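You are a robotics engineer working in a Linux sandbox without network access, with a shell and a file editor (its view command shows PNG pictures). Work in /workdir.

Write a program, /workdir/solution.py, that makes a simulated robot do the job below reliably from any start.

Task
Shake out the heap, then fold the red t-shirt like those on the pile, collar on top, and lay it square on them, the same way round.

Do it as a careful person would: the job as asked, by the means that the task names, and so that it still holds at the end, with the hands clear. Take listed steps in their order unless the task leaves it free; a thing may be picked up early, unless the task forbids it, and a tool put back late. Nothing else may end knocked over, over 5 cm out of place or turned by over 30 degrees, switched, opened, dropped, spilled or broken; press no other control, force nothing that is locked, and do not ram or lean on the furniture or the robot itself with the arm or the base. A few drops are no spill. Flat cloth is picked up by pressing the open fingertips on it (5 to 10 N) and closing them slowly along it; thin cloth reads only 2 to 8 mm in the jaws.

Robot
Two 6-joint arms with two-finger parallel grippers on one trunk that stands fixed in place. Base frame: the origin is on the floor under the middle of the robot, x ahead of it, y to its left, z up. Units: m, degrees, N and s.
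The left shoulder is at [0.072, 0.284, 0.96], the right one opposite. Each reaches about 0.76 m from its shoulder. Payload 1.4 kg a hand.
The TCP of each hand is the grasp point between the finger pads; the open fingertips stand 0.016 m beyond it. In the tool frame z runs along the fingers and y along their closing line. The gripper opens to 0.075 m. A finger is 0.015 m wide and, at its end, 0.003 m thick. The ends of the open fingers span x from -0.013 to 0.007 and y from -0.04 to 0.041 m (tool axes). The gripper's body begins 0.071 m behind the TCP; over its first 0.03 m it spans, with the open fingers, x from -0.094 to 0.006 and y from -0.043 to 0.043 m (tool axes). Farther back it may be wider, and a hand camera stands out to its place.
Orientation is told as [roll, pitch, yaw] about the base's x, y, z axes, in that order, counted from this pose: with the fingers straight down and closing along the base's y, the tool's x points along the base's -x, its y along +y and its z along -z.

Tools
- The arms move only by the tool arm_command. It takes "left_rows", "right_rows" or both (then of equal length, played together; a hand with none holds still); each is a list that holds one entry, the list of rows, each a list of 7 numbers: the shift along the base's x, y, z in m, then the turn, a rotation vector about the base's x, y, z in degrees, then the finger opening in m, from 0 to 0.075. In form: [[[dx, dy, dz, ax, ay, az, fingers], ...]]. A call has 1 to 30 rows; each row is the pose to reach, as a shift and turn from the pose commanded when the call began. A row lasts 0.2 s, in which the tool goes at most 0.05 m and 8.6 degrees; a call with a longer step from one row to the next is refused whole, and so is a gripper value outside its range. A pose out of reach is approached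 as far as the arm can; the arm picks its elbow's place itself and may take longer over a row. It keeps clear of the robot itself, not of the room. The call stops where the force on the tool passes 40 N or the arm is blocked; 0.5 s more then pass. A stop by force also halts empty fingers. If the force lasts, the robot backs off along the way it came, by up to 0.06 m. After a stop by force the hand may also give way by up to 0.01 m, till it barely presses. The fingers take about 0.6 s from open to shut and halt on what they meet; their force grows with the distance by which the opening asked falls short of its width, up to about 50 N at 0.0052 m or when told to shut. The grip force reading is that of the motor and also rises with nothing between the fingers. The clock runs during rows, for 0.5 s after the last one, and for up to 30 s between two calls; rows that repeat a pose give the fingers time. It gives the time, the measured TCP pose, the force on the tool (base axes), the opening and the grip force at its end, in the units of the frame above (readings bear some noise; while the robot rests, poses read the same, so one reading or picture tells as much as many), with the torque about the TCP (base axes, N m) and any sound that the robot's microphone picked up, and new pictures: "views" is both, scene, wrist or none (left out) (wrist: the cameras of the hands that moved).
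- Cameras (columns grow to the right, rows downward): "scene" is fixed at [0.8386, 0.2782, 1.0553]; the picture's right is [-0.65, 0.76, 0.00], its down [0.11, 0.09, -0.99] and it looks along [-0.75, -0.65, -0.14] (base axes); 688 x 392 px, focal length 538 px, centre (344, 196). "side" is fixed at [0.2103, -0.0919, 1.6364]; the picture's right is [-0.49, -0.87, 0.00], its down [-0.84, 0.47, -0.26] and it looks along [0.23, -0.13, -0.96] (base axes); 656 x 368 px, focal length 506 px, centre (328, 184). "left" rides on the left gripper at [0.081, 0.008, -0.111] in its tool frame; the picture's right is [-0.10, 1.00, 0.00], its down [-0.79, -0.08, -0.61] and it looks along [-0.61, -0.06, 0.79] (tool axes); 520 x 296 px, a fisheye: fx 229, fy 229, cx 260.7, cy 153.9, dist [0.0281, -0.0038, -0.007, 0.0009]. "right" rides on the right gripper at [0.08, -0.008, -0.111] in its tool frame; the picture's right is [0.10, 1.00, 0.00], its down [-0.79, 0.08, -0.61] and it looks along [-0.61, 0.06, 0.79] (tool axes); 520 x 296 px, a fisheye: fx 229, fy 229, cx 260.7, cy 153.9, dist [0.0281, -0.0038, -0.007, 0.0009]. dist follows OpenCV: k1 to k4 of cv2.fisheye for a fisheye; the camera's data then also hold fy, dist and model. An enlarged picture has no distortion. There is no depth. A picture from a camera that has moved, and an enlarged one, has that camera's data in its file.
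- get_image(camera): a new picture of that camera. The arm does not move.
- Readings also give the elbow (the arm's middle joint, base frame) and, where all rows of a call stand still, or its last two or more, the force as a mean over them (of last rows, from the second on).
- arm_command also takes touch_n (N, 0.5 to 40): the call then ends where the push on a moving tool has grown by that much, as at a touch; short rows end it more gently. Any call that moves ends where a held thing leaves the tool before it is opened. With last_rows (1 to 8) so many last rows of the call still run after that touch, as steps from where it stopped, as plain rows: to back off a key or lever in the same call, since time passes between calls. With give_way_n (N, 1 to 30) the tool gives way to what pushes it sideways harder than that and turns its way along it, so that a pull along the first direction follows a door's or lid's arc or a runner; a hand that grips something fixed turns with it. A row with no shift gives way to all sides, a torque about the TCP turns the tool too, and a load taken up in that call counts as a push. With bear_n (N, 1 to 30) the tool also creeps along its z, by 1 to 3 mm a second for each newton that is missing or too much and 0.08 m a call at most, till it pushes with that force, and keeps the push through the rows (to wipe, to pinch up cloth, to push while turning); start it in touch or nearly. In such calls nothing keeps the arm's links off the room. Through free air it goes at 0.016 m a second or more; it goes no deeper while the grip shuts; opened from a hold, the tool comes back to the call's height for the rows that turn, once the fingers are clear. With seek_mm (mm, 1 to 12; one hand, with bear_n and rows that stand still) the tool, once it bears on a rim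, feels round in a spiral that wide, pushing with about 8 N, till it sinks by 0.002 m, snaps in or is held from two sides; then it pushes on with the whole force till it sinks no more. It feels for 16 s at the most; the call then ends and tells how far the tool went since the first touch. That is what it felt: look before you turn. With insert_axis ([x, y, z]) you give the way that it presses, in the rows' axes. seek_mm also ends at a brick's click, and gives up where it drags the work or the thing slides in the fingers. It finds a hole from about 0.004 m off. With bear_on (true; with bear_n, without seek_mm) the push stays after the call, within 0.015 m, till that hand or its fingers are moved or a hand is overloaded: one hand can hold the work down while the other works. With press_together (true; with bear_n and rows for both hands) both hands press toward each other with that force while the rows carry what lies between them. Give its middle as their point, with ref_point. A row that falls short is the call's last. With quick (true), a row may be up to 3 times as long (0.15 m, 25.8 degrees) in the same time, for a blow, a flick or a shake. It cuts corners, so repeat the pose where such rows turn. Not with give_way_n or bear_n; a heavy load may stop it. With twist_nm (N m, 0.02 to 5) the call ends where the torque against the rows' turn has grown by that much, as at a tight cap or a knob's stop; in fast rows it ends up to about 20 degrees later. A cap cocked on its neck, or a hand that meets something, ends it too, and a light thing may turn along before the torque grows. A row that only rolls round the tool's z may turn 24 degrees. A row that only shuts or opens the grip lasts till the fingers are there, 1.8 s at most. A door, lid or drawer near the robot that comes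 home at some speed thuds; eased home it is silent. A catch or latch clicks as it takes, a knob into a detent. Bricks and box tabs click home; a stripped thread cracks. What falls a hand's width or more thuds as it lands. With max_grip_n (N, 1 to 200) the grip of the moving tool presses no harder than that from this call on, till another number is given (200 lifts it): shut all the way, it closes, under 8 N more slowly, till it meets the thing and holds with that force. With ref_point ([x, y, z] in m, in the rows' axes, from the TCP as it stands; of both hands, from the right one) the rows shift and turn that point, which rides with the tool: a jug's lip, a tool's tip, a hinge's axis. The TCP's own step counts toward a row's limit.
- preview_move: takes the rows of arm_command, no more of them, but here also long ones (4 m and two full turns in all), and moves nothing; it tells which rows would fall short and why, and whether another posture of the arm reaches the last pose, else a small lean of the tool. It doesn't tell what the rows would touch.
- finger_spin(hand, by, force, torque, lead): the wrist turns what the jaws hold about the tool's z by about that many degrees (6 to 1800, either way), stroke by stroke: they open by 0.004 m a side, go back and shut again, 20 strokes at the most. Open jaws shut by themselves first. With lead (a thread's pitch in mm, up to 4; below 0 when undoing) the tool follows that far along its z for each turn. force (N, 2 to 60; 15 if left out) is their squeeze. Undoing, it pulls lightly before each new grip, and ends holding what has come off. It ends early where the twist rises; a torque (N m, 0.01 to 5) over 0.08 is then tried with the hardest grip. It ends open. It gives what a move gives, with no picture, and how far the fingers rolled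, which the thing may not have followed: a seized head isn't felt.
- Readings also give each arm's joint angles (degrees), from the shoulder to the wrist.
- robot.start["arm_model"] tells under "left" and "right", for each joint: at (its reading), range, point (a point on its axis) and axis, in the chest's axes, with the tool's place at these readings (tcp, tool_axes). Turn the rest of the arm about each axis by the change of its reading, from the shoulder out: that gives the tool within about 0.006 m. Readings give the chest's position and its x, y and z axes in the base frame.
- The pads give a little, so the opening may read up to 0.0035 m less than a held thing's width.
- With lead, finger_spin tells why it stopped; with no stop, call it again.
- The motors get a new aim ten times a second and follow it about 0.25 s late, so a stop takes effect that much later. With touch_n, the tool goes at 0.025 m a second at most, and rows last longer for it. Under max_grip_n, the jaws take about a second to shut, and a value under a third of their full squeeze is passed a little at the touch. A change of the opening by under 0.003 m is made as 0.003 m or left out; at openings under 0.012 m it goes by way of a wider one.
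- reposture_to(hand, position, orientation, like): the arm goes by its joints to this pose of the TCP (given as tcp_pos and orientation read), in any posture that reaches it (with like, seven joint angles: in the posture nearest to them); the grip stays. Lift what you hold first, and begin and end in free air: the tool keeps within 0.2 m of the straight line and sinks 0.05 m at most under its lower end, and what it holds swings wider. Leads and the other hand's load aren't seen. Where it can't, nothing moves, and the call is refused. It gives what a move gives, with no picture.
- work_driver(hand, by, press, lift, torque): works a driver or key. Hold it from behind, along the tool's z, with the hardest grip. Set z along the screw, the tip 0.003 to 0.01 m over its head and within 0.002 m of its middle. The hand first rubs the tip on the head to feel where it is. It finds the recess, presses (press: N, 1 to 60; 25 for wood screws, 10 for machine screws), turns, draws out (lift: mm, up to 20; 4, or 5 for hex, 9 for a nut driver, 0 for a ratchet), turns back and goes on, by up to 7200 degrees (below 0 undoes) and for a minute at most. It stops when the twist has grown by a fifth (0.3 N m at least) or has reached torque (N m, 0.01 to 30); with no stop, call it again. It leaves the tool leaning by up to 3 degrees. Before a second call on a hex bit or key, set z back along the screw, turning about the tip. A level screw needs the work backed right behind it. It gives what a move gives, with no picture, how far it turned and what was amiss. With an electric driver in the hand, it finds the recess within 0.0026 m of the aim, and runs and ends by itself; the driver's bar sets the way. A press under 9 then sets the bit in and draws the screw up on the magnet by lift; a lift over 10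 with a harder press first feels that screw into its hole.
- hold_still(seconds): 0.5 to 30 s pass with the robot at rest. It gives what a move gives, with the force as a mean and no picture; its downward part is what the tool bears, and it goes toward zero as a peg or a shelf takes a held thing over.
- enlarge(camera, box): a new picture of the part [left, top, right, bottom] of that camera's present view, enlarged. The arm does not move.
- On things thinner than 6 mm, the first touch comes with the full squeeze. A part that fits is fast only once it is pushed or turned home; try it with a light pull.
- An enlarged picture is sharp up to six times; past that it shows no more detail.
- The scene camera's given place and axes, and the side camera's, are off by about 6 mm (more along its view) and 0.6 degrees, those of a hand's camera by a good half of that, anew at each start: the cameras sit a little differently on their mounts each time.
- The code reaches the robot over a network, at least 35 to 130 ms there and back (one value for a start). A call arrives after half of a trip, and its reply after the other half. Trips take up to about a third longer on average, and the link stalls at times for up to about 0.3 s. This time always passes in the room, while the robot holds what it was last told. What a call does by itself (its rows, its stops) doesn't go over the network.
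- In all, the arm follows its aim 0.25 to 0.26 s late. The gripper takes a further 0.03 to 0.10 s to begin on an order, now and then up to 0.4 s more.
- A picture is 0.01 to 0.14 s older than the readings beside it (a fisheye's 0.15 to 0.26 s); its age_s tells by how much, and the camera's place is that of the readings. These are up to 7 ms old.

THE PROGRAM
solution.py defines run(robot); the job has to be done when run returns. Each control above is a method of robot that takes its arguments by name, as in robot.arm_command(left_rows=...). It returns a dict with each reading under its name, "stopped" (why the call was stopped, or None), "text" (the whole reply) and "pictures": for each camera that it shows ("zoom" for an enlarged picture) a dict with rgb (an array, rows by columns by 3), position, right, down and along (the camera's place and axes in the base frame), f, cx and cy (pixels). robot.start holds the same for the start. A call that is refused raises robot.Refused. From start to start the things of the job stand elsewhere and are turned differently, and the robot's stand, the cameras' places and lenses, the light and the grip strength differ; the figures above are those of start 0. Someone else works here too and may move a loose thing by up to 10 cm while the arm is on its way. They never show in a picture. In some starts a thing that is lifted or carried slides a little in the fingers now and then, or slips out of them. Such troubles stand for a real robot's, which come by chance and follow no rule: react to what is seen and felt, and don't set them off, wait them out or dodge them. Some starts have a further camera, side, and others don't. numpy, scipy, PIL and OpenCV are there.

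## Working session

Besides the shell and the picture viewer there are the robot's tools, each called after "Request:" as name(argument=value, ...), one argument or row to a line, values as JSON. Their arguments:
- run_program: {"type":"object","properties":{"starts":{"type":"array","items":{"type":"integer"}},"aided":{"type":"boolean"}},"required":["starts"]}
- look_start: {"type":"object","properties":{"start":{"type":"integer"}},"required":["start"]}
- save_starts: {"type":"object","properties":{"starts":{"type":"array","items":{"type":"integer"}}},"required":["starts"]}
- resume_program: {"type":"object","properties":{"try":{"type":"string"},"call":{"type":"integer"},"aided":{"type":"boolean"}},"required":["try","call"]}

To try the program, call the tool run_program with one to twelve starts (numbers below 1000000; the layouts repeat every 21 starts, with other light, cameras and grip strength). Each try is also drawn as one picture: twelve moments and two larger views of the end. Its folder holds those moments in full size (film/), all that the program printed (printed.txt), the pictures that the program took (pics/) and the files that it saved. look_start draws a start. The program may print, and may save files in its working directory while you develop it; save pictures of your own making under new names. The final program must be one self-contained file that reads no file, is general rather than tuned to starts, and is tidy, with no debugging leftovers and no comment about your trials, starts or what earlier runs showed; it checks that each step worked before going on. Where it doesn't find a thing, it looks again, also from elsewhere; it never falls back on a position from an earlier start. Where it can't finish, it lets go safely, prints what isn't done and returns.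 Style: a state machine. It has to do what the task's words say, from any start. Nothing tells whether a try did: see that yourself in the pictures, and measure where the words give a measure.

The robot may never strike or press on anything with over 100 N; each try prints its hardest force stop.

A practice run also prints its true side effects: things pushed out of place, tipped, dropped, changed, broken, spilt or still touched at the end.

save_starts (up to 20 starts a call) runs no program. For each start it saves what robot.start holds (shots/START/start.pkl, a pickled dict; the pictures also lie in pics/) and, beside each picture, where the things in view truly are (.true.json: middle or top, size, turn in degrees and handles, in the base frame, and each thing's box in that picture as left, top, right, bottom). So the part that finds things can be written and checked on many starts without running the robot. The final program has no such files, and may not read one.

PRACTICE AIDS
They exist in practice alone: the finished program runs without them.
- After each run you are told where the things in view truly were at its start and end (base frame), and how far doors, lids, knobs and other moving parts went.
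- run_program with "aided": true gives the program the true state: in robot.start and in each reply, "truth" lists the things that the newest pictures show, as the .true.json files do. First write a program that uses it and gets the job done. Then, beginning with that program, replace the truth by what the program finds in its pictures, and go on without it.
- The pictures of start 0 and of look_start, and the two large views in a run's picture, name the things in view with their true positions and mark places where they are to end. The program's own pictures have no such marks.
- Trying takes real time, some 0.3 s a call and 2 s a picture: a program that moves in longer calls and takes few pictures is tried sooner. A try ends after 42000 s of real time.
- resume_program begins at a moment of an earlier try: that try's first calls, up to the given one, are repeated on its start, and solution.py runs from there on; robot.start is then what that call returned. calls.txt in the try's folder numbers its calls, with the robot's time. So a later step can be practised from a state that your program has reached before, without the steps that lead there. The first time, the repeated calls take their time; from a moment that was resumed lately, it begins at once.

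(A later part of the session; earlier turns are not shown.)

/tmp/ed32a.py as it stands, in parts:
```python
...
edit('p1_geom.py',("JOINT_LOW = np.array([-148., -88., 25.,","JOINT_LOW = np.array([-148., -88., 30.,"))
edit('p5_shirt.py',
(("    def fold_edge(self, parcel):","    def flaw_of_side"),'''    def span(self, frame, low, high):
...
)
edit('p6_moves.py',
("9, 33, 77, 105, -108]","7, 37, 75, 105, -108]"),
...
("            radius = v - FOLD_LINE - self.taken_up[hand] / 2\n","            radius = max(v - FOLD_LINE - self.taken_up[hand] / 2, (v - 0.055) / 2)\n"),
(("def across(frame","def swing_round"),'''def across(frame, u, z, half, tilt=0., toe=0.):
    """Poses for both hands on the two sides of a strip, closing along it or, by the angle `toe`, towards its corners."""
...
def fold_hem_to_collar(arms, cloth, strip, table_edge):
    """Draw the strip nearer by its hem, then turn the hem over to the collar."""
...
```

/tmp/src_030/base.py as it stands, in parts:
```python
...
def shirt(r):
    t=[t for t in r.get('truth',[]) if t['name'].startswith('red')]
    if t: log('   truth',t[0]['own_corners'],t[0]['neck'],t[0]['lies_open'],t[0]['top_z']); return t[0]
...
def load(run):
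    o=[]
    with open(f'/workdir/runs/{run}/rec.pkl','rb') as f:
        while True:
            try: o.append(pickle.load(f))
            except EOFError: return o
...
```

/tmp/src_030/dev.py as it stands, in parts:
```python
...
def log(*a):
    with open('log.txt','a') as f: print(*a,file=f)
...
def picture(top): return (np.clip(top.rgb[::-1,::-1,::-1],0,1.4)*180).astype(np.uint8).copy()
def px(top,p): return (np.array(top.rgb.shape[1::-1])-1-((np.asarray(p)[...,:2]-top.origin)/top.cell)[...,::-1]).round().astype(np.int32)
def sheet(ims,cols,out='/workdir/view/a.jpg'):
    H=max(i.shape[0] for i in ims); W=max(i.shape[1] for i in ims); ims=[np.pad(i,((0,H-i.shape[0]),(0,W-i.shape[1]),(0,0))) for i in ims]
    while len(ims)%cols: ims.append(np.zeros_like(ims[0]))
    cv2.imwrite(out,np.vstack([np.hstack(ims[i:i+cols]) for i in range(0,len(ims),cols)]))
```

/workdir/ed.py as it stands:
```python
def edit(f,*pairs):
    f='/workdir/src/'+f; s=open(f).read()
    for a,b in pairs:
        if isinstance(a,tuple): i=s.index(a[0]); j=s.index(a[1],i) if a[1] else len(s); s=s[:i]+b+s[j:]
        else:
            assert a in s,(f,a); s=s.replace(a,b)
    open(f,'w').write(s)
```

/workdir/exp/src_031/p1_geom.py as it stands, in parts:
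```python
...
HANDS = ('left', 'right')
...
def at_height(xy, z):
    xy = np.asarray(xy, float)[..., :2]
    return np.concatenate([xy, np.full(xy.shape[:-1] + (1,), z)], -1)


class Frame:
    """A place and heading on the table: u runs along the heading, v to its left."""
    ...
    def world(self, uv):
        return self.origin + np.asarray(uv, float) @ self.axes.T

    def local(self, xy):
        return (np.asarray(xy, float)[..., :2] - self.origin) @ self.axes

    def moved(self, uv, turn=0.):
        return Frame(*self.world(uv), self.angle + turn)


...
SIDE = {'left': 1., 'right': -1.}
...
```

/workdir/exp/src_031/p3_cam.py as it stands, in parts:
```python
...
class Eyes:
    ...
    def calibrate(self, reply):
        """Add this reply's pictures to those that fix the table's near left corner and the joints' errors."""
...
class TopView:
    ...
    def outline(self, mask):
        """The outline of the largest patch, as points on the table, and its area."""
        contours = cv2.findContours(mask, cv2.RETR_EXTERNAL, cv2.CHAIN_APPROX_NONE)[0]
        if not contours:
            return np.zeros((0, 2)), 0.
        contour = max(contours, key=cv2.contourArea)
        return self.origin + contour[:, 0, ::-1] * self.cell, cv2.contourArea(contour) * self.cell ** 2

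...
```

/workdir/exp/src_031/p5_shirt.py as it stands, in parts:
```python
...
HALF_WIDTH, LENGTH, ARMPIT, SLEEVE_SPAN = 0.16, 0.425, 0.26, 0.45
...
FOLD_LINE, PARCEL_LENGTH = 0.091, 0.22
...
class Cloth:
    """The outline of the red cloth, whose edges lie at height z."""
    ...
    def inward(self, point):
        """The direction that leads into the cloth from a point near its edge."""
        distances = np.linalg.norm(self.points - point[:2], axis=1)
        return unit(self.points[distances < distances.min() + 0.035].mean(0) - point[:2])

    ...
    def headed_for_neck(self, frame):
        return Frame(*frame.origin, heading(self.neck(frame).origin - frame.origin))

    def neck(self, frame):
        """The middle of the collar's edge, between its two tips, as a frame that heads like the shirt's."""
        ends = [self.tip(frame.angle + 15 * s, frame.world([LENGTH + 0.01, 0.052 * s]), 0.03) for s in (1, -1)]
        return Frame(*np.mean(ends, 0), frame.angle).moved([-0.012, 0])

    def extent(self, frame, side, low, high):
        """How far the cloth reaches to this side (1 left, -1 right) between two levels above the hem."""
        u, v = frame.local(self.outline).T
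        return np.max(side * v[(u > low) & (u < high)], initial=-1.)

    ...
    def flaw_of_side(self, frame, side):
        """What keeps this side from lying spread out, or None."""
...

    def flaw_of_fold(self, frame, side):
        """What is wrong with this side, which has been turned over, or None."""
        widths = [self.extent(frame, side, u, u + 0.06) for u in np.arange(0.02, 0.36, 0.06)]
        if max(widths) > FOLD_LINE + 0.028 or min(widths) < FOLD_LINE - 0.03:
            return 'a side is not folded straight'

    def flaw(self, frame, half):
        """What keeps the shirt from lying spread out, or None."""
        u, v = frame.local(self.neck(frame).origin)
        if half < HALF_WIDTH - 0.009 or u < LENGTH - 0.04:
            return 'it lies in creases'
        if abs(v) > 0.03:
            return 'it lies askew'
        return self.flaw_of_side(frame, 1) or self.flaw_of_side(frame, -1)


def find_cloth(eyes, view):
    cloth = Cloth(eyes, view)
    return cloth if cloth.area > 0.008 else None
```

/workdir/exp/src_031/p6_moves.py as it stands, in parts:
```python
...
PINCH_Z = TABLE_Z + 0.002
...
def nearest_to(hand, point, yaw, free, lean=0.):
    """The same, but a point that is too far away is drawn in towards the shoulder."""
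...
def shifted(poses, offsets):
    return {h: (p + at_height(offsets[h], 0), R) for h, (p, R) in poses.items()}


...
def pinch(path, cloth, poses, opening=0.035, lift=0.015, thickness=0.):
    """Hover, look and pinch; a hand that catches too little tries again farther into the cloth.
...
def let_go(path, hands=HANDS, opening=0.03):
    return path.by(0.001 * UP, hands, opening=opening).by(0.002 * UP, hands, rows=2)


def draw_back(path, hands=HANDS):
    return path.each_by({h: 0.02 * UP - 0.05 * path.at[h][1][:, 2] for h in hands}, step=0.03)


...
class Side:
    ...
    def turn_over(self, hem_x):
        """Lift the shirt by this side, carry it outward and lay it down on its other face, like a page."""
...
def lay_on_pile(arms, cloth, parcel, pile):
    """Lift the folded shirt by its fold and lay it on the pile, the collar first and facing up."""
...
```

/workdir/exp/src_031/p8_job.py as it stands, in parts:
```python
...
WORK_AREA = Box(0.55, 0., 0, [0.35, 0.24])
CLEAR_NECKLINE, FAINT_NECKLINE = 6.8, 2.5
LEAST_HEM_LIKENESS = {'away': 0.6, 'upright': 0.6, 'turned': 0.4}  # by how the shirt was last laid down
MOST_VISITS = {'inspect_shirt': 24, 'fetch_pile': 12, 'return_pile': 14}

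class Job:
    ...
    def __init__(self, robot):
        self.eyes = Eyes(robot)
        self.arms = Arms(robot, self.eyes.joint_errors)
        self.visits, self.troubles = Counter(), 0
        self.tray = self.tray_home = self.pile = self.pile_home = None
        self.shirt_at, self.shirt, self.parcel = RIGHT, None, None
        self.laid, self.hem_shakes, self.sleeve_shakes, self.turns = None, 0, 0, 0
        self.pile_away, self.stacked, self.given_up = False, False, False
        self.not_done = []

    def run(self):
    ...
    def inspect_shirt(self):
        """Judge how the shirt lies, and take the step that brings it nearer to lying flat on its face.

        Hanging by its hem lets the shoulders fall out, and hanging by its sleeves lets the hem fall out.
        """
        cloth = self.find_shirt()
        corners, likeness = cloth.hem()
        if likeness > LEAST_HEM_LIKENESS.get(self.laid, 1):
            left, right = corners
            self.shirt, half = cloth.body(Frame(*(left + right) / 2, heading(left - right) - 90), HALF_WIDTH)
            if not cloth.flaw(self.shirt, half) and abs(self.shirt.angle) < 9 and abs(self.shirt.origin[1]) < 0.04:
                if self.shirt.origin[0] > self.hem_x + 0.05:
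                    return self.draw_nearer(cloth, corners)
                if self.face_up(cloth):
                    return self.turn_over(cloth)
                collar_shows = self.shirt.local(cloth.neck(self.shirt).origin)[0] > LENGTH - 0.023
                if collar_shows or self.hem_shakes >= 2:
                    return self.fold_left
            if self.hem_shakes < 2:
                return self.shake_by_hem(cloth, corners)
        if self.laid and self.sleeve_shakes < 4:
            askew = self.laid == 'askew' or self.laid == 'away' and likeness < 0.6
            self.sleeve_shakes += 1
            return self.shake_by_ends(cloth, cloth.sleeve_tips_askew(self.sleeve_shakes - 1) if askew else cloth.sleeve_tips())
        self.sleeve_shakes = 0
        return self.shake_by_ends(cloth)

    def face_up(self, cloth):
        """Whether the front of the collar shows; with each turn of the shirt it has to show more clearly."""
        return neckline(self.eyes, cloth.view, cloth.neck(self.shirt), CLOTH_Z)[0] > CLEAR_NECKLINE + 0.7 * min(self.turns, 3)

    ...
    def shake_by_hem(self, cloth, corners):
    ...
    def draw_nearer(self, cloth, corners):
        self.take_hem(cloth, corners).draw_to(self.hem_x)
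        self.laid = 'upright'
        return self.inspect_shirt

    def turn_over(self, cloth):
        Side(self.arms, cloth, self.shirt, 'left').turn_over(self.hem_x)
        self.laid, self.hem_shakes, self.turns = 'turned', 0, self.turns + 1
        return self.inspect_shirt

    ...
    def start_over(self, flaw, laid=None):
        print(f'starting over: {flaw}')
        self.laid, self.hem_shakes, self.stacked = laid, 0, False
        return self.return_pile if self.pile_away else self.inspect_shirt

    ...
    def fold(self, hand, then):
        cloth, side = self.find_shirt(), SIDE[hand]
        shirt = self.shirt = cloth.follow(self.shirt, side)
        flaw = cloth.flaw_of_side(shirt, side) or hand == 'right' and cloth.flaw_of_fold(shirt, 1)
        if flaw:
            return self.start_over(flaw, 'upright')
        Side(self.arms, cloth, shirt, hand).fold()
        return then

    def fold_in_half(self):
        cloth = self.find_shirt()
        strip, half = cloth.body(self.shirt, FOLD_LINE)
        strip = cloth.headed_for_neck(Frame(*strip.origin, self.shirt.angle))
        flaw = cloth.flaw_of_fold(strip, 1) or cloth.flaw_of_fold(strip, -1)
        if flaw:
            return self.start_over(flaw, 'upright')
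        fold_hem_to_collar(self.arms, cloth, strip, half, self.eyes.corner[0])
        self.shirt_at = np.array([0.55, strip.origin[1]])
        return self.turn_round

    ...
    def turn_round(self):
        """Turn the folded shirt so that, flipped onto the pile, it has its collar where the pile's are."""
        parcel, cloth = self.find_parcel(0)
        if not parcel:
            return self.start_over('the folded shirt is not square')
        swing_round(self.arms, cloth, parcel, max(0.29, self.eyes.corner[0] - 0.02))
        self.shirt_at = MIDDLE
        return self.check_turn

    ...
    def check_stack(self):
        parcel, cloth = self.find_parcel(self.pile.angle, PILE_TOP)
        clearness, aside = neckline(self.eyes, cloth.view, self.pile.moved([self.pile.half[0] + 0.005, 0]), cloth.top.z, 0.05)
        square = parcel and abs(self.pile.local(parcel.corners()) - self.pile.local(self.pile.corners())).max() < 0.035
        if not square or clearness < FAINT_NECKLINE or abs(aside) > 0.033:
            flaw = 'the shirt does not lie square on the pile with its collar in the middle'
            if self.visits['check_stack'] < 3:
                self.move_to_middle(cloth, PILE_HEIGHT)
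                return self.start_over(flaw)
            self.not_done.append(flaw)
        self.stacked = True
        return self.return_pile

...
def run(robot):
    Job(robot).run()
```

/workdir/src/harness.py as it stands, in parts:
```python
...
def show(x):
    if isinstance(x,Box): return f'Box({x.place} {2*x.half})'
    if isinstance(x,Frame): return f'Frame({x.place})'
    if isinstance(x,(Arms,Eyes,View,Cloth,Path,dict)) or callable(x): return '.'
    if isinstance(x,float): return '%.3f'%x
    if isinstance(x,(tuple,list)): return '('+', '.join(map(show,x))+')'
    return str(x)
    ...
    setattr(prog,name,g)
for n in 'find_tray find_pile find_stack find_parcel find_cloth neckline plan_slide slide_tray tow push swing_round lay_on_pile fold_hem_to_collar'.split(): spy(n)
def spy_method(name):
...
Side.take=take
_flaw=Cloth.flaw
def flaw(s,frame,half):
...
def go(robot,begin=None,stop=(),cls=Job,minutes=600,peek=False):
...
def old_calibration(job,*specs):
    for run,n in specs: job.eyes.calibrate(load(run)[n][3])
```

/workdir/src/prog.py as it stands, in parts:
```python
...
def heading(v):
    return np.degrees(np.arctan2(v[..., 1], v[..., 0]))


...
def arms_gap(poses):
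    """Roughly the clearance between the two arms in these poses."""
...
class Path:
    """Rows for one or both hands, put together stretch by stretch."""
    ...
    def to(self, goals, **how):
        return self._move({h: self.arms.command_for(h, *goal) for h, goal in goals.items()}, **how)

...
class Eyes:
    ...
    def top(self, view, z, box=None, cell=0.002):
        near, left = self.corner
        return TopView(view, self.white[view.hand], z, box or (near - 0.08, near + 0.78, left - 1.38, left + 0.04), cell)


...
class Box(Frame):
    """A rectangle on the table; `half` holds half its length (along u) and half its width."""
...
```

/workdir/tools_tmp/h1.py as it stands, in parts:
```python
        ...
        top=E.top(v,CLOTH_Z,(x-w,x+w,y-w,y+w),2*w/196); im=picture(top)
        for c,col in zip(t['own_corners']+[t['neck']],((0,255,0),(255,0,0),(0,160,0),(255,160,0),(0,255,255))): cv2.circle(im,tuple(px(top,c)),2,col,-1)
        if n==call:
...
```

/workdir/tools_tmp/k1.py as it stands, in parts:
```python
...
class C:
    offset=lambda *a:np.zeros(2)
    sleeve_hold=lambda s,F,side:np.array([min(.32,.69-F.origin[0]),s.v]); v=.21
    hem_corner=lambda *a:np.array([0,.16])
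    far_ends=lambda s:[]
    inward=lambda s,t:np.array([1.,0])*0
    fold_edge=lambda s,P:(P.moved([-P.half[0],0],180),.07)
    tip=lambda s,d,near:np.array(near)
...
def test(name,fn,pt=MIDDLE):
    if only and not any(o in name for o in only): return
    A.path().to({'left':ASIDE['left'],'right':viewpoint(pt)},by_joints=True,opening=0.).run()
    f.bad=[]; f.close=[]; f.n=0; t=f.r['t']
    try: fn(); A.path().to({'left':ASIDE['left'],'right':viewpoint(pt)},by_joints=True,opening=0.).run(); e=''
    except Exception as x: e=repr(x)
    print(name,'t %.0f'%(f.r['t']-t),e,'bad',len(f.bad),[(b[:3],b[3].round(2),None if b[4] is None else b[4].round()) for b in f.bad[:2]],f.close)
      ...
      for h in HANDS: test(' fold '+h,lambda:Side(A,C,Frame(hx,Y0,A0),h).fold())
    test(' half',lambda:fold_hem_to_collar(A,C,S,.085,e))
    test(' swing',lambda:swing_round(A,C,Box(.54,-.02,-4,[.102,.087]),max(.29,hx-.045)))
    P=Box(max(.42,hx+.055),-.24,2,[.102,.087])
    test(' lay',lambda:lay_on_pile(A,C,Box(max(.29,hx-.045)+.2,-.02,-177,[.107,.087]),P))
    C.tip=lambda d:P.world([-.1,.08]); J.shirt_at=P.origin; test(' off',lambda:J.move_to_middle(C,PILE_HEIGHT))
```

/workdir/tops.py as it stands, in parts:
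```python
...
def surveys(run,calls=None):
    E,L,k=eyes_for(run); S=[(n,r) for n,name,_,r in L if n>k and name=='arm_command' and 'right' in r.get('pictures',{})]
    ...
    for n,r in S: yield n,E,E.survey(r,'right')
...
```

```bash
cd /workdir; sed -i 's/"\\x00"/""/' /tmp/ed32a.py; cat >> /tmp/ed32a.py <<'E'
edit('p6_moves.py',("def across(frame",'''def tuck_in(arms, cloth, strip, hand, bulge):
    """Lay what still sticks out beside a folded side inward."""
    def at(v, above=0.):
        return {hand: nearest_to(hand, at_height(strip.world([bulge[0], SIDE[hand] * v]), PINCH_Z + above), strip.angle, 15)}

    path = arms.path(hand)
    offsets = pinch(path, cloth, at(bulge[1] - 0.014), lift=0.012)
    path.to(shifted(at(FOLD_LINE - 0.005, 0.035), offsets)).to(shifted(at(0.058, 0.025), offsets))
    draw_back(let_go(path, [hand]), [hand]).run()


def across(frame'''))
edit('p5_shirt.py',
(("    def flaw_of_fold","def find_cloth"),'''    def flaw_of_fold(self, frame, side):
        """What is wrong with this side, which has been turned over, or None."""
        widths = [self.extent(frame, side, u, u + 0.06) for u in np.arange(0.02, 0.36, 0.06)]
        if max(widths) > FOLD_LINE + 0.028 or min(widths) < FOLD_LINE - 0.03:
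            return 'a side is not folded straight'

    def bulge(self, frame, side):
        """Where the upper half of a folded side sticks out, in the shirt's frame and mirrored to its left; None if it doesn't."""
        u, v = frame.local(self.outline).T
        out = (u > LENGTH / 2) & (side * v > FOLD_LINE + 0.017)
        if out.sum() > 5:
            return np.array([u[out].mean(), np.percentile(side * v[out], 80)])


'''))
edit('p8_job.py',
("FAINT_NECKLINE = 6.8, 2.5","FAINT_NECKLINE = 6.8, 3."),
(("            if not cloth.flaw(self.shirt, half)","        if self.laid and self.sleeve_shakes < 4"),'''            length, aside = self.shirt.local(cloth.neck(self.shirt).origin)
            wide = half > HALF_WIDTH - 0.009 and not any(cloth.flaw_of_side(self.shirt, side) for side in (1, -1))
            straight = length > LENGTH - 0.04 and abs(aside) < 0.03 and abs(self.shirt.angle) < 9 and abs(self.shirt.origin[1]) < 0.04
            if wide and straight and self.shirt.origin[0] > self.hem_x + 0.05:
                return self.draw_nearer(cloth, corners)
            if wide and straight and self.face_up(cloth):
                return self.turn_over(cloth)
            if self.hem_shakes < 1 + wide and not (wide and straight and length > LENGTH - 0.023):
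                return self.shake_by_hem(cloth, corners)
            sleeves = min(cloth.extent(self.shirt, side, ARMPIT - 0.03, LENGTH) for side in (1, -1))
            if wide and straight and (sleeves > HALF_WIDTH + 0.018 or self.sleeve_shakes >= 2):
                return self.fold_left
'''),
("self.laid, self.hem_shakes, self.turns = 'turned', 0, self.turns + 1","self.laid, self.hem_shakes, self.sleeve_shakes, self.turns = 'turned', 0, 0, self.turns + 1"),
("self.laid, self.hem_shakes, self.sleeve_shakes, self.turns = None, 0, 0, 0","self.laid, self.hem_shakes, self.sleeve_shakes, self.turns, self.tucks = None, 0, 0, 0, 0"),
("self.laid, self.hem_shakes, self.stacked = laid, 0, False","self.laid, self.hem_shakes, self.tucks, self.stacked = laid, 0, 0, False"),
("        flaw = cloth.flaw_of_side(shirt, side) or hand == 'right' and cloth.flaw_of_fold(shirt, 1)\n","        flaw = cloth.flaw_of_side(shirt, side)\n"),
(("        strip, half = cloth.body(self.shirt, FOLD_LINE)","        flaw = cloth.flaw_of_fold(strip, 1)"),'''        strip = cloth.headed_for_neck(Frame(*cloth.body(self.shirt, FOLD_LINE)[0].origin, self.shirt.angle))
        for hand in HANDS:
            bulge = cloth.bulge(strip, SIDE[hand])
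            if bulge is not None and self.tucks < 3:
                self.tucks += 1
                tuck_in(self.arms, cloth, strip, hand, bulge)
                return self.fold_in_half
'''),
("fold_hem_to_collar(self.arms, cloth, strip, half, self.eyes.corner[0])","fold_hem_to_collar(self.arms, cloth, strip, self.eyes.corner[0])"),
("max(0.29, self.eyes.corner[0] - 0.02)","max(0.27, self.eyes.corner[0] - 0.07)"),
("cloth.top.z, 0.05)","cloth.top.z, 0.06)"),
("'fetch_pile': 12,","'fold_in_half': 12, 'fetch_pile': 12,"),
)
E
python3 /tmp/ed32a.py && python3 build.py && python3 - <<'E'
import re
s=open('/tmp/k1.py').read()
s=s.replace("(P.moved([-P.half[0],0],180),.07)","(P.moved([-P.half[0],0],180),.064)\n    span=lambda *a:(0,.064)")
s=s.replace("fold_hem_to_collar(A,C,S,.085,e)","fold_hem_to_collar(A,C,S,e)").replace("[.102,.087]),max(.29,hx-.045)))","[.102,.087]),max(.27,e-.07)))")
s=s.replace("    test(' lay',lambda:lay_on_pile(A,C,Box(max(.29,hx-.045)+.2,-.02,-177,[.107,.087]),P))","    for a in(165,180,192): test(f' lay{a}',lambda:lay_on_pile(A,C,Box(max(.27,e-.07)+.225,.0,a,[.107,.087]),P))\n    for h in HANDS: test(' tuck',lambda:tuck_in(A,C,S,h,(.37,.12)))")
open('/tmp/k1.py','w').write(s)
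s=open('/workdir/src/harness.py').read()
a=s.index('_flaw=Cloth.flaw'); b=s.index('STATES=')
s=s[:a]+'''_body=Cloth.body
def body(s,guess,h):
    frame,half=_body(s,guess,h); log('    body',show(frame),'half %.3f'%half,'neck',frame.local(s.neck(frame).origin),'sleeves',[float(round(s.extent(frame,k,ARMPIT-.03,LENGTH),3)) for k in(1,-1)],[s.flaw_of_side(frame,k) for k in(1,-1)] if h>.1 else ''); return frame,half
Cloth.body=body
'''+s[b:]
s=s.replace("fold_hem_to_collar'.split()","fold_hem_to_collar tuck_in'.split()")
open('/workdir/src/harness.py','w').write(s)
E
grep -n "def flaw" src/p5_shirt.py; (timeout 500 python3 /tmp/k1.py > /tmp/k1.out 2>&1 &) ; timeout 550 python3 /tmp/k9.py 2>&1 | cut -c1-200 | tail -24; cut -c1-230 /tmp/k1.out
```

```text
161:    def flaw_of_side(self, frame, side):
171:    def flaw_of_fold(self, frame, side):
0 e0.3 [ 0.468 -0.65   2.   ] | tow 0.29 0.15 off [-0.    -0.001  0.127] | push 0.29 0.14 off [ 0.     0.002 -0.089]
1 e0.25 [ 0.466 -0.735 20.   ] | tow 0.30 0.23 off [-0.001 -0.002  0.065] | push 0.23 0.26 0.03 off [-0.001  0.    -0.136]
2 e0.25 [  0.556  -0.815 -31.   ] | tow 0.30 0.30 0.08 off [ 0.    -0.001  0.086] | push 0.27 0.30? 0.14 off [-0.002  0.001 -0.105]
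3 e0.25 [ 0.557 -0.794 27.   ] | tow 0.27 0.28 0.06 off [-0.    -0.001  0.088] | push 0.28 0.29 0.03 off [ 0.     0.    -0.028]
4 e0.35 [ 0.556 -0.779 20.   ] | tow 0.24 0.29 0.06 off [-0.    -0.001  0.088] | push 0.24 0.27 0.07 off [-0.     0.001 -0.1  ]
5 e0.3 [ 0.502 -0.759 28.   ] | tow 0.30 0.25 off [-0.001 -0.002  0.065] | push 0.28 0.24 0.04 off [-0.001  0.    -0.136]
6 e0.3 [ 0.523 -0.758 17.   ] | tow 0.29 0.21 0.06 off [-0.    -0.001  0.088] | push 0.26 0.26 0.04 off [ 0.    0.   -0.26]
7 e0.2 [  0.463  -0.747 -11.   ] | tow 0.29 0.24 off [-0.001 -0.002  0.065] | push 0.27 0.24 0.03 off [-0.002 -0.     1.096]
8 e0.2 [  0.401  -0.653 -20.   ] | tow 0.29 0.15 off [-0.    -0.001  0.127] | push 0.30 0.14 off [ 0.     0.002 -0.089]
9 e0.25 [  0.624  -0.702 -24.   ] | tow 0.30 0.24 off [ 0.001 -0.001  0.118] | push 0.28 0.27? 0.03 off [ 0.001  0.001 -0.447]
10 e0.35 [ 0.553 -0.8   -7.   ] | tow 0.26 0.29 0.06 off [-0.    -0.001  0.088] | push 0.29 0.29 0.07? off [-0.001  0.    -0.136]
11 e0.3 [ 0.682 -0.698  4.   ] | tow 0.18 0.30 0.12 off [ 0.001 -0.001  0.118] | push 0.21 0.28 0.12 off [-0.001  0.001 -0.509]
12 e0.2 [ 0.437 -0.66  22.   ] | tow 0.29 0.15 off [-0.    -0.001  0.127] | push 0.27 0.15 0.03 off [-0.     0.    -0.053]
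13 e0.25 [ 0.571 -0.627 21.   ] | tow 0.30 0.15 off [-0.    -0.001  0.127] | push 0.21 0.19 0.06 off [ 0.001 -0.     0.318]
14 e0.2 [  0.455  -0.719 -15.   ] | tow 0.29 0.21 off [-0.001 -0.002  0.065] | push 0.20 0.27 0.04 off [ 0.    -0.     1.109]
15 e0.2 [ 0.534 -0.721 18.   ] | tow 0.29 0.23 off [-0.001 -0.002  0.065] | push 0.21 0.28 0.03 off [-0.001  0.    -0.336]
16 ?
17 ?
18 ?
19 ?
20 ?
```

```bash
sleep 45; cut -c1-250 /tmp/k1.out; pgrep -f k1.py
```

```text
hem_x 0.295
 fling t 25  bad 0 [] []
 page t 33  bad 0 [] []
 page t 33  bad 0 [] []
 draw t 18  bad 0 [] []
 heap t 28  bad 0 [] []
 sleeves t 26  bad 0 [] []
 diag t 25  bad 0 [] []
 fold left t 29  bad 0 [] []
 fold right t 28  bad 0 [] []
 fold left t 30  bad 0 [] []
 fold right t 29  bad 0 [] []
 half t 18  bad 0 [] []
 swing t 24  bad 0 [] []
 lay165 t 34  bad 0 [] []
 lay180 t 34  bad 0 [] []
 lay192 t 34  bad 0 [] []
 tuck t 14  bad 0 [] []
 tuck t 16  bad 0 [] []
 off t 21  bad 0 [] []
hem_x 0.295
 fling t 25  bad 0 [] []
 page t 33  bad 0 [] []
 page t 33  bad 0 [] []
 draw t 18  bad 0 [] []
 heap t 28  bad 0 [] []
 sleeves t 26  bad 0 [] []
 diag t 25  bad 0 [] []
 fold left t 29  bad 0 [] []
 fold right t 28  bad 0 [] []
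 fold left t 30  bad 0 [] []
 fold right t 29  bad 0 [] []
 half t 18  bad 0 [] []
 swing t 24  bad 0 [] []
 lay165 t 34  bad 0 [] []
 lay180 t 34  bad 0 [] []
 lay192 t 34  bad 0 [] []
 tuck t 14  bad 0 [] []
 tuck t 16  bad 0 [] []
 off t 21  bad 0 [] []
hem_x 0.315
 fling t 25  bad 0 [] []
 page t 33  bad 0 [] []
 page t 33  bad 0 [] []
 draw t 18  bad 0 [] []
 heap t 28  bad 0 [] []
 sleeves t 26  bad 0 [] []
 diag t 25  bad 0 [] []
 fold left t 29  bad 0 [] []
 fold right t 28  bad 0 [] []
 fold left t 29  bad 0 [] []
 fold right t 29  bad 0 [] []
 half t 19  bad 0 [] []
 swing t 24  bad 0 [] []
 lay165 t 34  bad 0 [] []
 lay180 t 34  bad 0 [] []
 lay192 t 34  bad 0 [] []
 tuck t 14  bad 0 [] []
 tuck t 16  bad 0 [] []
 off t 21  bad 0 [] []
hem_x 0.365
 fling t 24  bad 0 [] []
 page t 32  bad 0 [] []
 page t 32  bad 0 [] []
 draw t 17  bad 0 [] []
 heap t 28  bad 0 [] []
 sleeves t 26  bad 0 [] []
 diag t 26  bad 0 [] []
 fold left t 28  bad 0 [] []
 fold right t 28  bad 0 [] []
 fold left t 29  bad 0 [] []
 fold right t 29  bad 0 [] []
 half t 19  bad 0 [] []
 swing t 24  bad 0 [] []
 lay165 t 34  bad 0 [] []
 lay180 t 34  bad 0 [] []
 lay192 t 34  bad 0 [] []
 tuck t 14  bad 0 [] []
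 tuck t 16  bad 0 [] []
 off t 21  bad 0 [] []
hem_x 0.39
 fling t 24  bad 0 [] []
 page t 32  bad 0 [] []
 page t 32  bad 0 [] []
 draw t 17  bad 0 [] []
 heap t 28  bad 0 [] []
 sleeves t 27  bad 0 [] []
 diag t 26  bad 0 [] []
 fold left t 28  bad 0 [] []
 fold right t 28  bad 0 [] []
 fold left t 29  bad 0 [] []
 fold right t 29  bad 0 [] []
 half t 18  bad 0 [] []
 swing t 24  bad 0 [] []
 lay165 t 34  bad 0 [] []
 lay180 t 34  bad 0 [] []
 lay192 t 35  bad 0 [] []
 tuck t 14  bad 0 [] []
 tuck t 16  bad 0 [] []
 off t 21  bad 0 [] []
```

```bash
cd /workdir; grep -E "^==|find_tray|slide_tray|fold_side" runs/031_start106/log.txt | cut -c1-170 | head -20; sed -n 44,50p runs/031_start106/calls.txt | cut -c1-120; cat > /tmp/s4.py <<'E'
import sys; sys.path.insert(0,'/workdir/src')
from prog import *
np.set_printoptions(precision=2,suppress=True,linewidth=200)
for x in(.57,.6,.63,.66):
  for a in(-20,-10,0,10):
    o=f'x{x} a{a}'
    try:
      P=across(Frame(x,0.,a),-.016,.748,.068,-6,30)
      for h,(p,R) in P.items():
        y=R[:,1]*np.sign(R[0,1]); o+=f' | z{R[:,2]} axis {heading(y):.0f} up {np.degrees(np.arcsin(y[2])):.0f}'
      o+=' gap %.3f'%arms_gap(P)
    except Trouble as t: o+=str(t)
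    print(o)
E
python3 /tmp/s4.py
```

```text
== find_table call 0 t 0 min 0
== park_tray call 1 t 6 min 0
    find_tray . . -> Box([ 0.527  0.091 24.754] [0.192 0.255])
  > slide_tray . Box([  0.527   0.091 114.754] [0.255 0.192]) Frame([ 0.79 -0.39  0.  ])
== park_tray call 5 t 26 min 1
    find_tray . . -> Box([ 0.794 -0.375  3.572] [0.253 0.194])
== inspect_shirt call 6 t 31 min 1
== inspect_shirt call 19 t 61 min 12
== inspect_shirt call 28 t 90 min 24
== fold_left call 30 t 95 min 24
  > fold_side . . Frame([ 0.304 -0.006  3.277]) left {'left': array([0.316, 0.215]), 'right': array([0.027, 0.147])}
== fold_right call 38 t 122 min 42
  > fold_side . . Frame([0.292 0.02  0.201]) right {'right': array([0.332, 0.178]), 'left': array([0.028, 0.149])}
== fold_in_half call 46 t 154 min 55
== turn_round call 51 t 176 min 63
== check_turn call 57 t 200 min 73
== fetch_pile call 58 t 204 min 74
== fetch_pile call 63 t 218 min 75
== fetch_pile call 66 t 232 min 75
== stack call 67 t 237 min 76
44 145.3 s arm_command
45 148.6 s arm_command
46 154.1 s arm_command
47 159.4 s arm_command
48 163.6 s arm_command
49 166.1 s arm_command
50 169.3 s arm_command
x0.57 a-20 | z[ 0.06 -0.57 -0.82] axis 10 up -3 | z[ 0.38  0.43 -0.81] axis -50 up -6 gap 0.113
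x0.57 a-10 | z[ 0.12 -0.57 -0.81] axis 20 up -6 | z[ 0.3   0.49 -0.81] axis -40 up -6 gap 0.113
x0.57 a0 | z[ 0.21 -0.54 -0.81] axis 30 up -6 | z[ 0.21  0.54 -0.81] axis -30 up -6 gap 0.113
x0.57 a10 | z[ 0.3  -0.49 -0.81] axis 40 up -6 | z[ 0.12  0.57 -0.81] axis -20 up -6 gap 0.113
x0.6 a-20 | z[ 0.14 -0.56 -0.82] axis 10 up 3 | z[ 0.38  0.43 -0.81] axis -50 up -6 gap 0.112
x0.6 a-10 | z[ 0.16 -0.55 -0.82] axis 20 up -3 | z[ 0.3   0.49 -0.81] axis -40 up -6 gap 0.113
x0.6 a0 | z[ 0.21 -0.54 -0.81] axis 30 up -6 | z[ 0.21  0.54 -0.81] axis -30 up -6 gap 0.113
x0.6 a10 | z[ 0.3  -0.49 -0.81] axis 40 up -6 | z[ 0.16  0.55 -0.82] axis -20 up -3 gap 0.113
x0.63 a-20 | z[ 0.27 -0.54 -0.8 ] axis 10 up 12 | z[ 0.38  0.43 -0.81] axis -50 up -6 gap 0.111
x0.63 a-10 | z[ 0.22 -0.6  -0.77] axis 20 up 0 | z[ 0.3   0.49 -0.81] axis -40 up -6 gap 0.114
x0.63 a0 | z[ 0.25 -0.52 -0.82] axis 30 up -3 | z[ 0.25  0.52 -0.82] axis -30 up -3 gap 0.113
x0.63 a10 | z[ 0.3  -0.49 -0.81] axis 40 up -6 | z[ 0.22  0.6  -0.77] axis -20 up -0 gap 0.114
x0.66 a-20 | z[ 0.39 -0.51 -0.76] axis 10 up 21 | z[ 0.38  0.43 -0.81] axis -50 up -6 gap 0.110
x0.66 a-10 | z[ 0.25 -0.83 -0.5 ] axis 20 up -6 | z[ 0.34  0.47 -0.82] axis -40 up -3 gap 0.117
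x0.66 a0 | z[ 0.29 -0.65 -0.7 ] axis 30 up -6 | z[ 0.29  0.65 -0.7 ] axis -30 up -6 gap 0.117
x0.66 a10 | z[ 0.34 -0.47 -0.82] axis 40 up -3 | z[ 0.25  0.83 -0.5 ] axis -20 up -6 gap 0.117
```

```bash
cd /workdir; cat > solution.py <<'E'
import sys; sys.path.insert(0,'/workdir/src')
from harness import *
import prog
def begin(job):
    old_calibration(job,('031_start106',0),('031_start106',1))
    job.tray_home=Box(0.527,0.091,114.754,[.1275,.096]); job.tray=Box(.794,-.375,3.5,[.1265,.097])
    job.shirt=Frame(.292,.02,.2); job.shirt_at=np.array([.5,.02])
    return job.fold_in_half
_wait=Path.wait
def run(robot):
    lay=prog.lay_on_pile
    def spy_lay(arms,*a):
        def wait(s,rows=1):
            _wait(s,rows)
            if rows==2 and s.at['left'][0][2]>.9: s.run(views='both'); robot.get_image(camera='scene')
            return s
        Path.wait=wait
        try: return lay(arms,*a)
        finally: Path.wait=_wait
    prog.lay_on_pile=spy_lay
    class J(Job):
        def move_to_middle(s,*a): raise Stop
    go(robot,begin,cls=J,minutes=70,stop=('return_tray',))
E
python3 -c "import solution"
```

```text
(no output)
```

Request:
resume_program(
  try="031_start106",
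  call=46,
  aided=true,
)

```text
start 106: the program ran to its end; ended at 304 s after 37 calls; force stops 0; side effects: kids pile was pushed out of place; picture: runs/032_start106/film.png
truly, at the start (base frame, m): red t-shirt middle [0.344, -0.327, 0.774], its own corners (two of the hem, then the upper outer ends) [[0.41, -0.326, 0.742], [0.363, -0.323, 0.742], [0.315, -0.233, 0.741], [0.393, -0.4, 0.741]], the middle of its top edge [0.271, -0.327, 0.747], 19% lying open; cardboard flat middle [0.528, 0.086, 0.767], turned -66.0 degrees; folded yellow t-shirt middle [0.466, -0.735, 0.771], turned -70.0 degrees
truly, at the end (base frame, m): red t-shirt middle [0.394, -0.231, 0.796], its own corners (two of the hem, then the upper outer ends) [[0.469, -0.135, 0.79], [0.477, -0.309, 0.791], [0.418, -0.249, 0.787], [0.437, -0.22, 0.786]], the middle of its top edge [0.518, -0.254, 0.783], 32% lying open
```

```bash
cd /workdir; grep -v "truth" runs/032_start106/log.txt | cut -c1-190; cat /tmp/r3.py; cat tops.py
```

```text
== fold_in_half call 0 t 154 min 0
#1 t160.9 18s | l [0.381 0.35  1.211] F[ 0  0 -1] w0.0 g40 | r [ 0.342 -0.025  1.349] F[ 1 -1 -1] w0.0 g44 
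    find_cloth . . -> area 0.075 len 0.426 hem 0.00
    body Frame([ 0.294 -0.003  5.915]) half 0.083 neck [ 0.406 -0.022] sleeves [0.083, 0.133] 
  > tuck_in . . Frame([ 0.294 -0.003  2.525]) right [0.369 0.111]
#2 t165.7 16s | r [ 0.654 -0.078  0.819] F[-6 -2  1] w35.0 g0 
    offset right [ 0.667 -0.083  0.742] [ 0.001 -0.01 ]
#3 t168.0 26s | r [ 0.663 -0.085  0.765] F[-3 -2  2] w35.0 g0 
#4 t171.2 81s | r [ 0.659 -0.087  0.768] F[ 8  3 -2] w3.9 g57 
#5 t173.5 56s | r [ 0.619 -0.053  0.839] F[7 3 0] w29.8 g0 
== fold_in_half call 5 t 174 min 3
#6 t178.1 15s | r [ 0.349 -0.034  1.351] F[ 0  1 -2] w0.0 g44 
    find_cloth . . -> area 0.077 len 0.430 hem 0.00
    body Frame([ 0.295 -0.009  5.944]) half 0.089 neck [ 0.408 -0.022] sleeves [0.088, 0.125] 
    widths 1 [0.095, 0.098, 0.099, 0.1, 0.101, 0.102]
    widths -1 [0.074, 0.085, 0.096, 0.099, 0.104, 0.105]
  > fold_hem_to_collar . . Frame([ 0.295 -0.009  3.02 ]) 0.250
#7 t182.2 14s | l [0.303 0.072 0.814] F[-1  2  1] w45.4 g0 | r [ 0.313 -0.069  0.813] F[1 0 2] w45.2 g0 
    offset left [0.304 0.064 0.742] [ 0.003 -0.   ]
    offset right [ 0.311 -0.064  0.742] [-0.002 -0.   ]
#8 t184.7 30s | l [0.31  0.068 0.761] F[-1  1  4] w45.3 g0 | r [ 0.318 -0.065  0.763] F[-1 -1  5] w45.1 g0 
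#9 t192.8 219s | l [0.305 0.071 0.774] F[ 2 -1 -3] w5.4 g7 | r [ 0.309 -0.07   0.771] F[ 0 -1 -2] w3.0 g57 
#10 t198.9 167s | l [0.51  0.16  0.896] F[8 0 0] w30.2 g0 | r [ 0.518 -0.141  0.898] F[6 2 0] w29.9 g0 
== turn_round call 10 t 199 min 11
#11 t202.5 16s | l [0.379 0.35  1.213] F[ 3 -1  2] w0.0 g44 | r [ 0.362 -0.052  1.35 ] F[2 0 3] w0.0 g44 
    find_cloth . . -> area 0.041 len 0.222 hem 0.00
    find_parcel <prog.TopView object at 0x7fb9355a8270> -> Box([0.52  0.013 5.189] [0.203 0.198])
  > swing_round . . Box([0.52  0.013 5.189] [0.203 0.198]) 0.270
#12 t209.2 24s | r [0.426 0.091 0.825] F[-3 -2  0] w49.5 g0 
    offset right [0.43  0.085 0.748] [-0.    -0.006]
#13 t211.5 33s | r [0.428 0.087 0.766] F[0 0 2] w49.5 g0 
#14 t215.3 96s | r [0.423 0.082 0.771] F[ 5  5 -2] w7.2 g17 
#15 t222.2 137s | r [ 0.569 -0.026  0.785] F[-10  -5   2] w6.8 g14 
#16 t224.2 29s | r [ 0.557 -0.035  0.843] F[ 3  2 -2] w29.8 g0 
== check_turn call 16 t 224 min 16
#17 t227.8 8s | r [ 0.344 -0.027  1.349] F[2 0 1] w0.0 g44 
    find_cloth . . -> area 0.039 len 0.244 hem 0.00
    find_parcel <prog.TopView object at 0x7fb92ab02350> -> Box([ 0.497  0.046 79.664] [0.195 0.207])
== fetch_pile call 17 t 228 min 16
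#18 t231.4 8s | r [ 0.382 -0.52   1.349] F[1 0 1] w0.0 g44 
    find_pile . . -> Box([ 0.462 -0.747 21.461] [0.204 0.164])
    neckline . . Frame([ 0.557 -0.71  21.461]) 0.782 -> (10.441271, 0.010)
    neckline . . Frame([  0.367  -0.784 201.461]) 0.782 -> (3.1229203, -0.012)
    plan_slide Box([ 0.462 -0.747 21.461] [0.204 0.164]) [ 0.42  -0.215  0.   ] [0.025 0.02  8.   ] . . -> ([0.02  0.035], [ 0.433 -0.454 30.754])
  > tow . [0.02  0.035] [ 0.462 -0.747 21.461] [ 0.433 -0.454 30.754]
#21 t238.8 19s | r [ 0.468 -0.582  0.795] F[ 6 -6  6] w0.0 g44 
#22 t241.8 13s | r [ 0.426 -0.415  0.876] F[ 0  0 -2] w0.0 g44 
== fetch_pile call 22 t 242 min 17
#23 t246.4 12s | r [ 0.438 -0.397  1.349] F[1 0 2] w0.0 g44 
    find_pile . . -> Box([ 0.433 -0.464 39.325] [0.204 0.173])
    plan_slide Box([ 0.433 -0.464 39.325] [0.204 0.164]) [ 0.42  -0.215  0.   ] [0.025 0.02  8.   ] . . -> ([-0.021  0.048], [ 0.419 -0.217  0.065])
  > tow . [-0.021  0.048] [ 0.433 -0.464 39.325] [ 0.419 -0.217  0.065]
#24 t253.5 24s | r [ 0.386 -0.223  0.793] F[-3 -3  7] w0.0 g44 
#25 t255.5 11s | r [ 0.392 -0.174  0.875] F[ 0 -1 -2] w0.0 g44 
== fetch_pile call 25 t 256 min 18
#26 t260.7 16s | r [ 0.421 -0.159  1.352] F[0 0 0] w0.0 g43 
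    find_pile . . -> Box([ 0.417 -0.218 86.358] [0.172 0.205])
    plan_slide Box([ 0.417 -0.218 -3.642] [0.204 0.164]) [ 0.42  -0.215  0.   ] [0.025 0.02  8.   ] . . -> None
== stack call 26 t 261 min 18
#27 t262.9 7s | r [ 0.327 -0.012  1.348] F[0 0 2] w0.0 g44 
    find_cloth . . -> area 0.040 len 0.244 hem 0.00
    find_parcel <prog.TopView object at 0x7fb92ab87290> -> Box([ 0.497  0.046 79.421] [0.196 0.207])
  > lay_on_pile . . Box([  0.497   0.046 169.421] [0.207 0.196]) Box([ 0.417 -0.218 -3.642] [0.204 0.164])
#28 t267.7 14s | l [0.603 0.121 0.825] F[-5  1  1] w55.1 g0 | r [ 0.559 -0.033  0.821] F[-5 -2  1] w54.5 g0 
    offset left [0.6   0.111 0.748] [0.006 0.001]
    offset right [ 0.566 -0.027  0.748] [ 0.01  -0.009]
#29 t270.2 34s | l [0.61  0.119 0.766] F[0 0 3] w55.2 g0 | r [ 0.576 -0.035  0.767] F[-2  0  2] w54.5 g0 
#30 t278.4 219s | l [0.601 0.118 0.777] F[-2  0 -2] w5.0 g11 | r [ 0.567 -0.037  0.776] F[-2 -1 -1] w6.9 g26 
#31 t281.1 53s | l [0.603 0.114 0.765] F[-1  1  3] w65.1 g0 | r [ 0.567 -0.037  0.776] F[-1  1 -2] w6.9 g26 
#32 t289.3 233s | l [0.601 0.113 0.788] F[-10   0   1] w6.0 g20 | r [ 0.568 -0.037  0.777] F[ 1  1 -1] w6.9 g27 
#33 t294.1 133s | l [ 0.56  -0.145  0.999] F[ 2 -1  0] w4.6 g57 | r [ 0.563 -0.316  1.008] F[-5  2 -2] w6.7 g25 
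#34 t300.1 128s | l [ 0.298 -0.006  0.948] F[ 0 -4 -1] w35.5 g0 | r [ 0.289 -0.303  0.902] F[ 1  0 -1] w34.7 g0 
== check_stack call 34 t 300 min 32
#35 t304.1 10s | l [0.377 0.353 1.216] F[-2 -1 -4] w0.0 g44 | r [ 0.421 -0.16   1.354] F[2 0 1] w0.0 g44 
    find_cloth . . -> area 0.050 len 0.242 hem 0.39
    find_parcel <prog.TopView object at 0x7fb92a607f70> -> Box([ 0.41  -0.228 88.881] [0.211 0.212])
    neckline . . Frame([ 0.524 -0.225 -3.642]) 0.796 0.060 -> (5.876572, -0.026)
"""r3.py RUN:N,... : the stack as check_stack sees it"""
import sys,os; sys.path.insert(0,'/workdir')
from tops import *
ims=[]
for spec in sys.argv[1].split(','):
    run,s=spec.split(':'); R=f'{run}_start{s}'; txt=open(f'/workdir/runs/{R}/log.txt').read().split('\n'); n=0; st=''; todo=[]; pile=None; fresh=False
    for l in txt:
        if l.startswith('#'): n=int(l[1:].split()[0])
        if l.startswith('=='): st=l.split()[1]
        if '> lay_on_pile' in l and st=='stack': a=[float(x) for x in re.findall(r'-?\d+\.?\d*',l.split('Box')[-1])]; pile=Box(*a[:3],np.array(a[3:])/2); fresh=True
        if 'find_parcel' in l and st=='check_stack' and fresh: todo.append((n,pile)); fresh=False
    L=load(R)
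    for (call,pile),(n,E,v) in zip(todo,surveys(R,[c for c,_ in todo]) if todo else ()):
        c=Cloth(E,v,PILE_TOP+.014); P=find_parcel(c.top); x,y=pile.origin
        top=E.top(v,c.top.z,(x-.16,x+.16,y-.14,y+.14),.0009); im=picture(top)
        cv2.polylines(im,[px(top,pile.corners())],True,(255,0,0),1)
        T={t['name'][:10]:t for t in L[n][3].get('truth',[])}; red=T.get('red t-shir'); o=''
        if red: cv2.circle(im,tuple(px(top,red['neck'])),3,(0,255,255),-1); o=f"true neck {pile.local(red['neck'])} top {red['top_z']}"
        z=L[n+1] if n+1<len(L) and L[n+1][1]=='enlarge' else None
        E.enlarged=(lambda v,p:View(z[3]['pictures']['zoom'],v.hand,v.reply).correct(v.turn,v.shift)) if z else lambda v,p:v
        o+=' zoom %d neckline %.1f v %.3f'%(bool(z),*neckline(E,v,pile.moved([pile.half[0]+.005,0]),PILE_TOP+.014,.05))
        if P:
            P=P.turned_to(pile.angle); cv2.polylines(im,[px(top,P.corners())],True,(0,255,0),1)
            print(s,'size',2*P.half,'off',pile.local(P.origin),'turn %.0f'%(P.angle-pile.angle),'corners %.3f'%abs(pile.local(P.corners())-pile.local(pile.corners())).max(),'out %.3f'%outside(pile.corners(),c.outline).max(),o)
        else: print(s,'no box',o)
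        cv2.putText(im,f"{s} #{n}",(2,11),0,.4,(255,0,0),1); ims.append(im)
sheet(ims,int(sys.argv[2]) if len(sys.argv)>2 else 5)
"""tops.py RUN[:calls] ... [-w half] : top views of the surveys around the red cloth -> view/a.jpg"""
import sys,os; sys.path.insert(0,'/workdir/src')
from dev import *
from prog import *
def eyes_for(run):
    E=Eyes(None); L=load(run)
    if L[0][3]['t']>1: E.calibrate(load('008_start13')[0][3]); E.calibrate(load('011_start13')[1][3]); return E,L,0
    E.calibrate(L[0][3]); k=0
    for n,_,kw,r in L[1:]:
        if not r.get('pictures'): continue
        ok=E.corner is not None; E.calibrate(r); k=n
        if ok: break
    return E,L,k
def surveys(run,calls=None):
    E,L,k=eyes_for(run); S=[(n,r) for n,name,_,r in L if n>k and name=='arm_command' and 'right' in r.get('pictures',{})]
    if calls: S=[s for c in calls for s in([S[c]] if c<0 else [s for s in S if s[0]==c])]
    for n,r in S: yield n,E,E.survey(r,'right')
if __name__=='__main__':
    a=sys.argv[1:]; o=dict(w=.3,c=6,z=CLOTH_Z,p=.0025)
    while a[0].startswith('-'): o[a[0][1]]=float(a[1]); a=a[2:]
    ims=[]
    for spec in a:
        run,*c=spec.split(':')
        for n,E,v in surveys(run,c and [int(x) for x in c[0].split(',')]):
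            cl=find_cloth(E,v); x,y=(cl.points.min(0)+cl.points.max(0))/2 if cl else (.5,0); w=o['w']
            im=picture(E.top(v,o['z'],(x-w,x+w,y-w,y+w),o['p'])); cv2.putText(im,f"{run.replace('_start',':')} #{n} {x:.2f},{y:.2f}",(2,11),0,.38,(255,0,0),1); ims.append(im)
    if os.path.exists('view/a.jpg'): os.remove('view/a.jpg')
    sheet(ims,int(o['c']))
```

```bash
cd /workdir; python3 - <<'E'
s=open('tops.py').read()
s=s.replace("E.calibrate(load('008_start13')[0][3]); E.calibrate(load('011_start13')[1][3]); return E,L,0","B=load(os.environ.get('BASE','031')+run[3:]); E.calibrate(B[0][3]); E.calibrate(B[1][3]); return E,L,0")
open('tops.py','w').write(s)
E
cat > /tmp/v1.py <<'E'
"""v1.py RUN calls z-list : top views + zoom + scene"""
import sys,os; sys.path.insert(0,'/workdir')
from tops import *
R=sys.argv[1]; L=load(R); ims=[]
for n,E,v in surveys(R,[int(c) for c in sys.argv[2].split(',') if c]):
    t=next((t for t in L[n][3].get('truth',[]) if t['name'].startswith('red')),None); z=.754 if t['centre'][2]<.785 else .796
    c=Cloth(E,v,z); x,y=(c.outline.min(0)+c.outline.max(0))/2; hl=max(.16,np.ptp(c.outline[:,0])/2+.01)
    top=E.top(v,z,(x-hl,x+hl,y-hl*.85,y+hl*.85),2*hl/340); im=picture(top)
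    for c,col in zip(t['own_corners']+[t['neck']],((0,255,0),(255,0,0),(0,160,0),(255,160,0),(0,255,255))): cv2.circle(im,tuple(px(top,c)),2,col,-1)
    cv2.putText(im,f"#{n} {t['top_z']}",(2,11),0,.4,(255,0,0),1); ims.append(im)
top=np.hstack([i[:338,:287] for i in ims]); rest=[]
for spec in sys.argv[3:]:
    n,cam=spec.split(':'); p=L[int(n)][3]['pictures'][cam]['rgb'][...,::-1]; rest.append(cv2.resize(p,(int(p.shape[1]*300/p.shape[0]),300)))
sheet([top]+([np.hstack(rest)] if rest else []),1)
E
python3 /tmp/v1.py 032_start106 1,6,11,17,35 33:scene 33:left 36:zoom; ls runs/032_start106 runs/032_start106/film
```

```text
runs/032_start106:
calls.txt
film
film.png
log.txt
pics
printed.txt
rec.pkl
solution.py

runs/032_start106/film:
00_0s.png
01_25s.png
02_43s.png
03_61s.png
04_79s.png
05_102s.png
06_122s.png
07_154s.png
08_193s.png
09_239s.png
10_289s.png
11_304s.png
```

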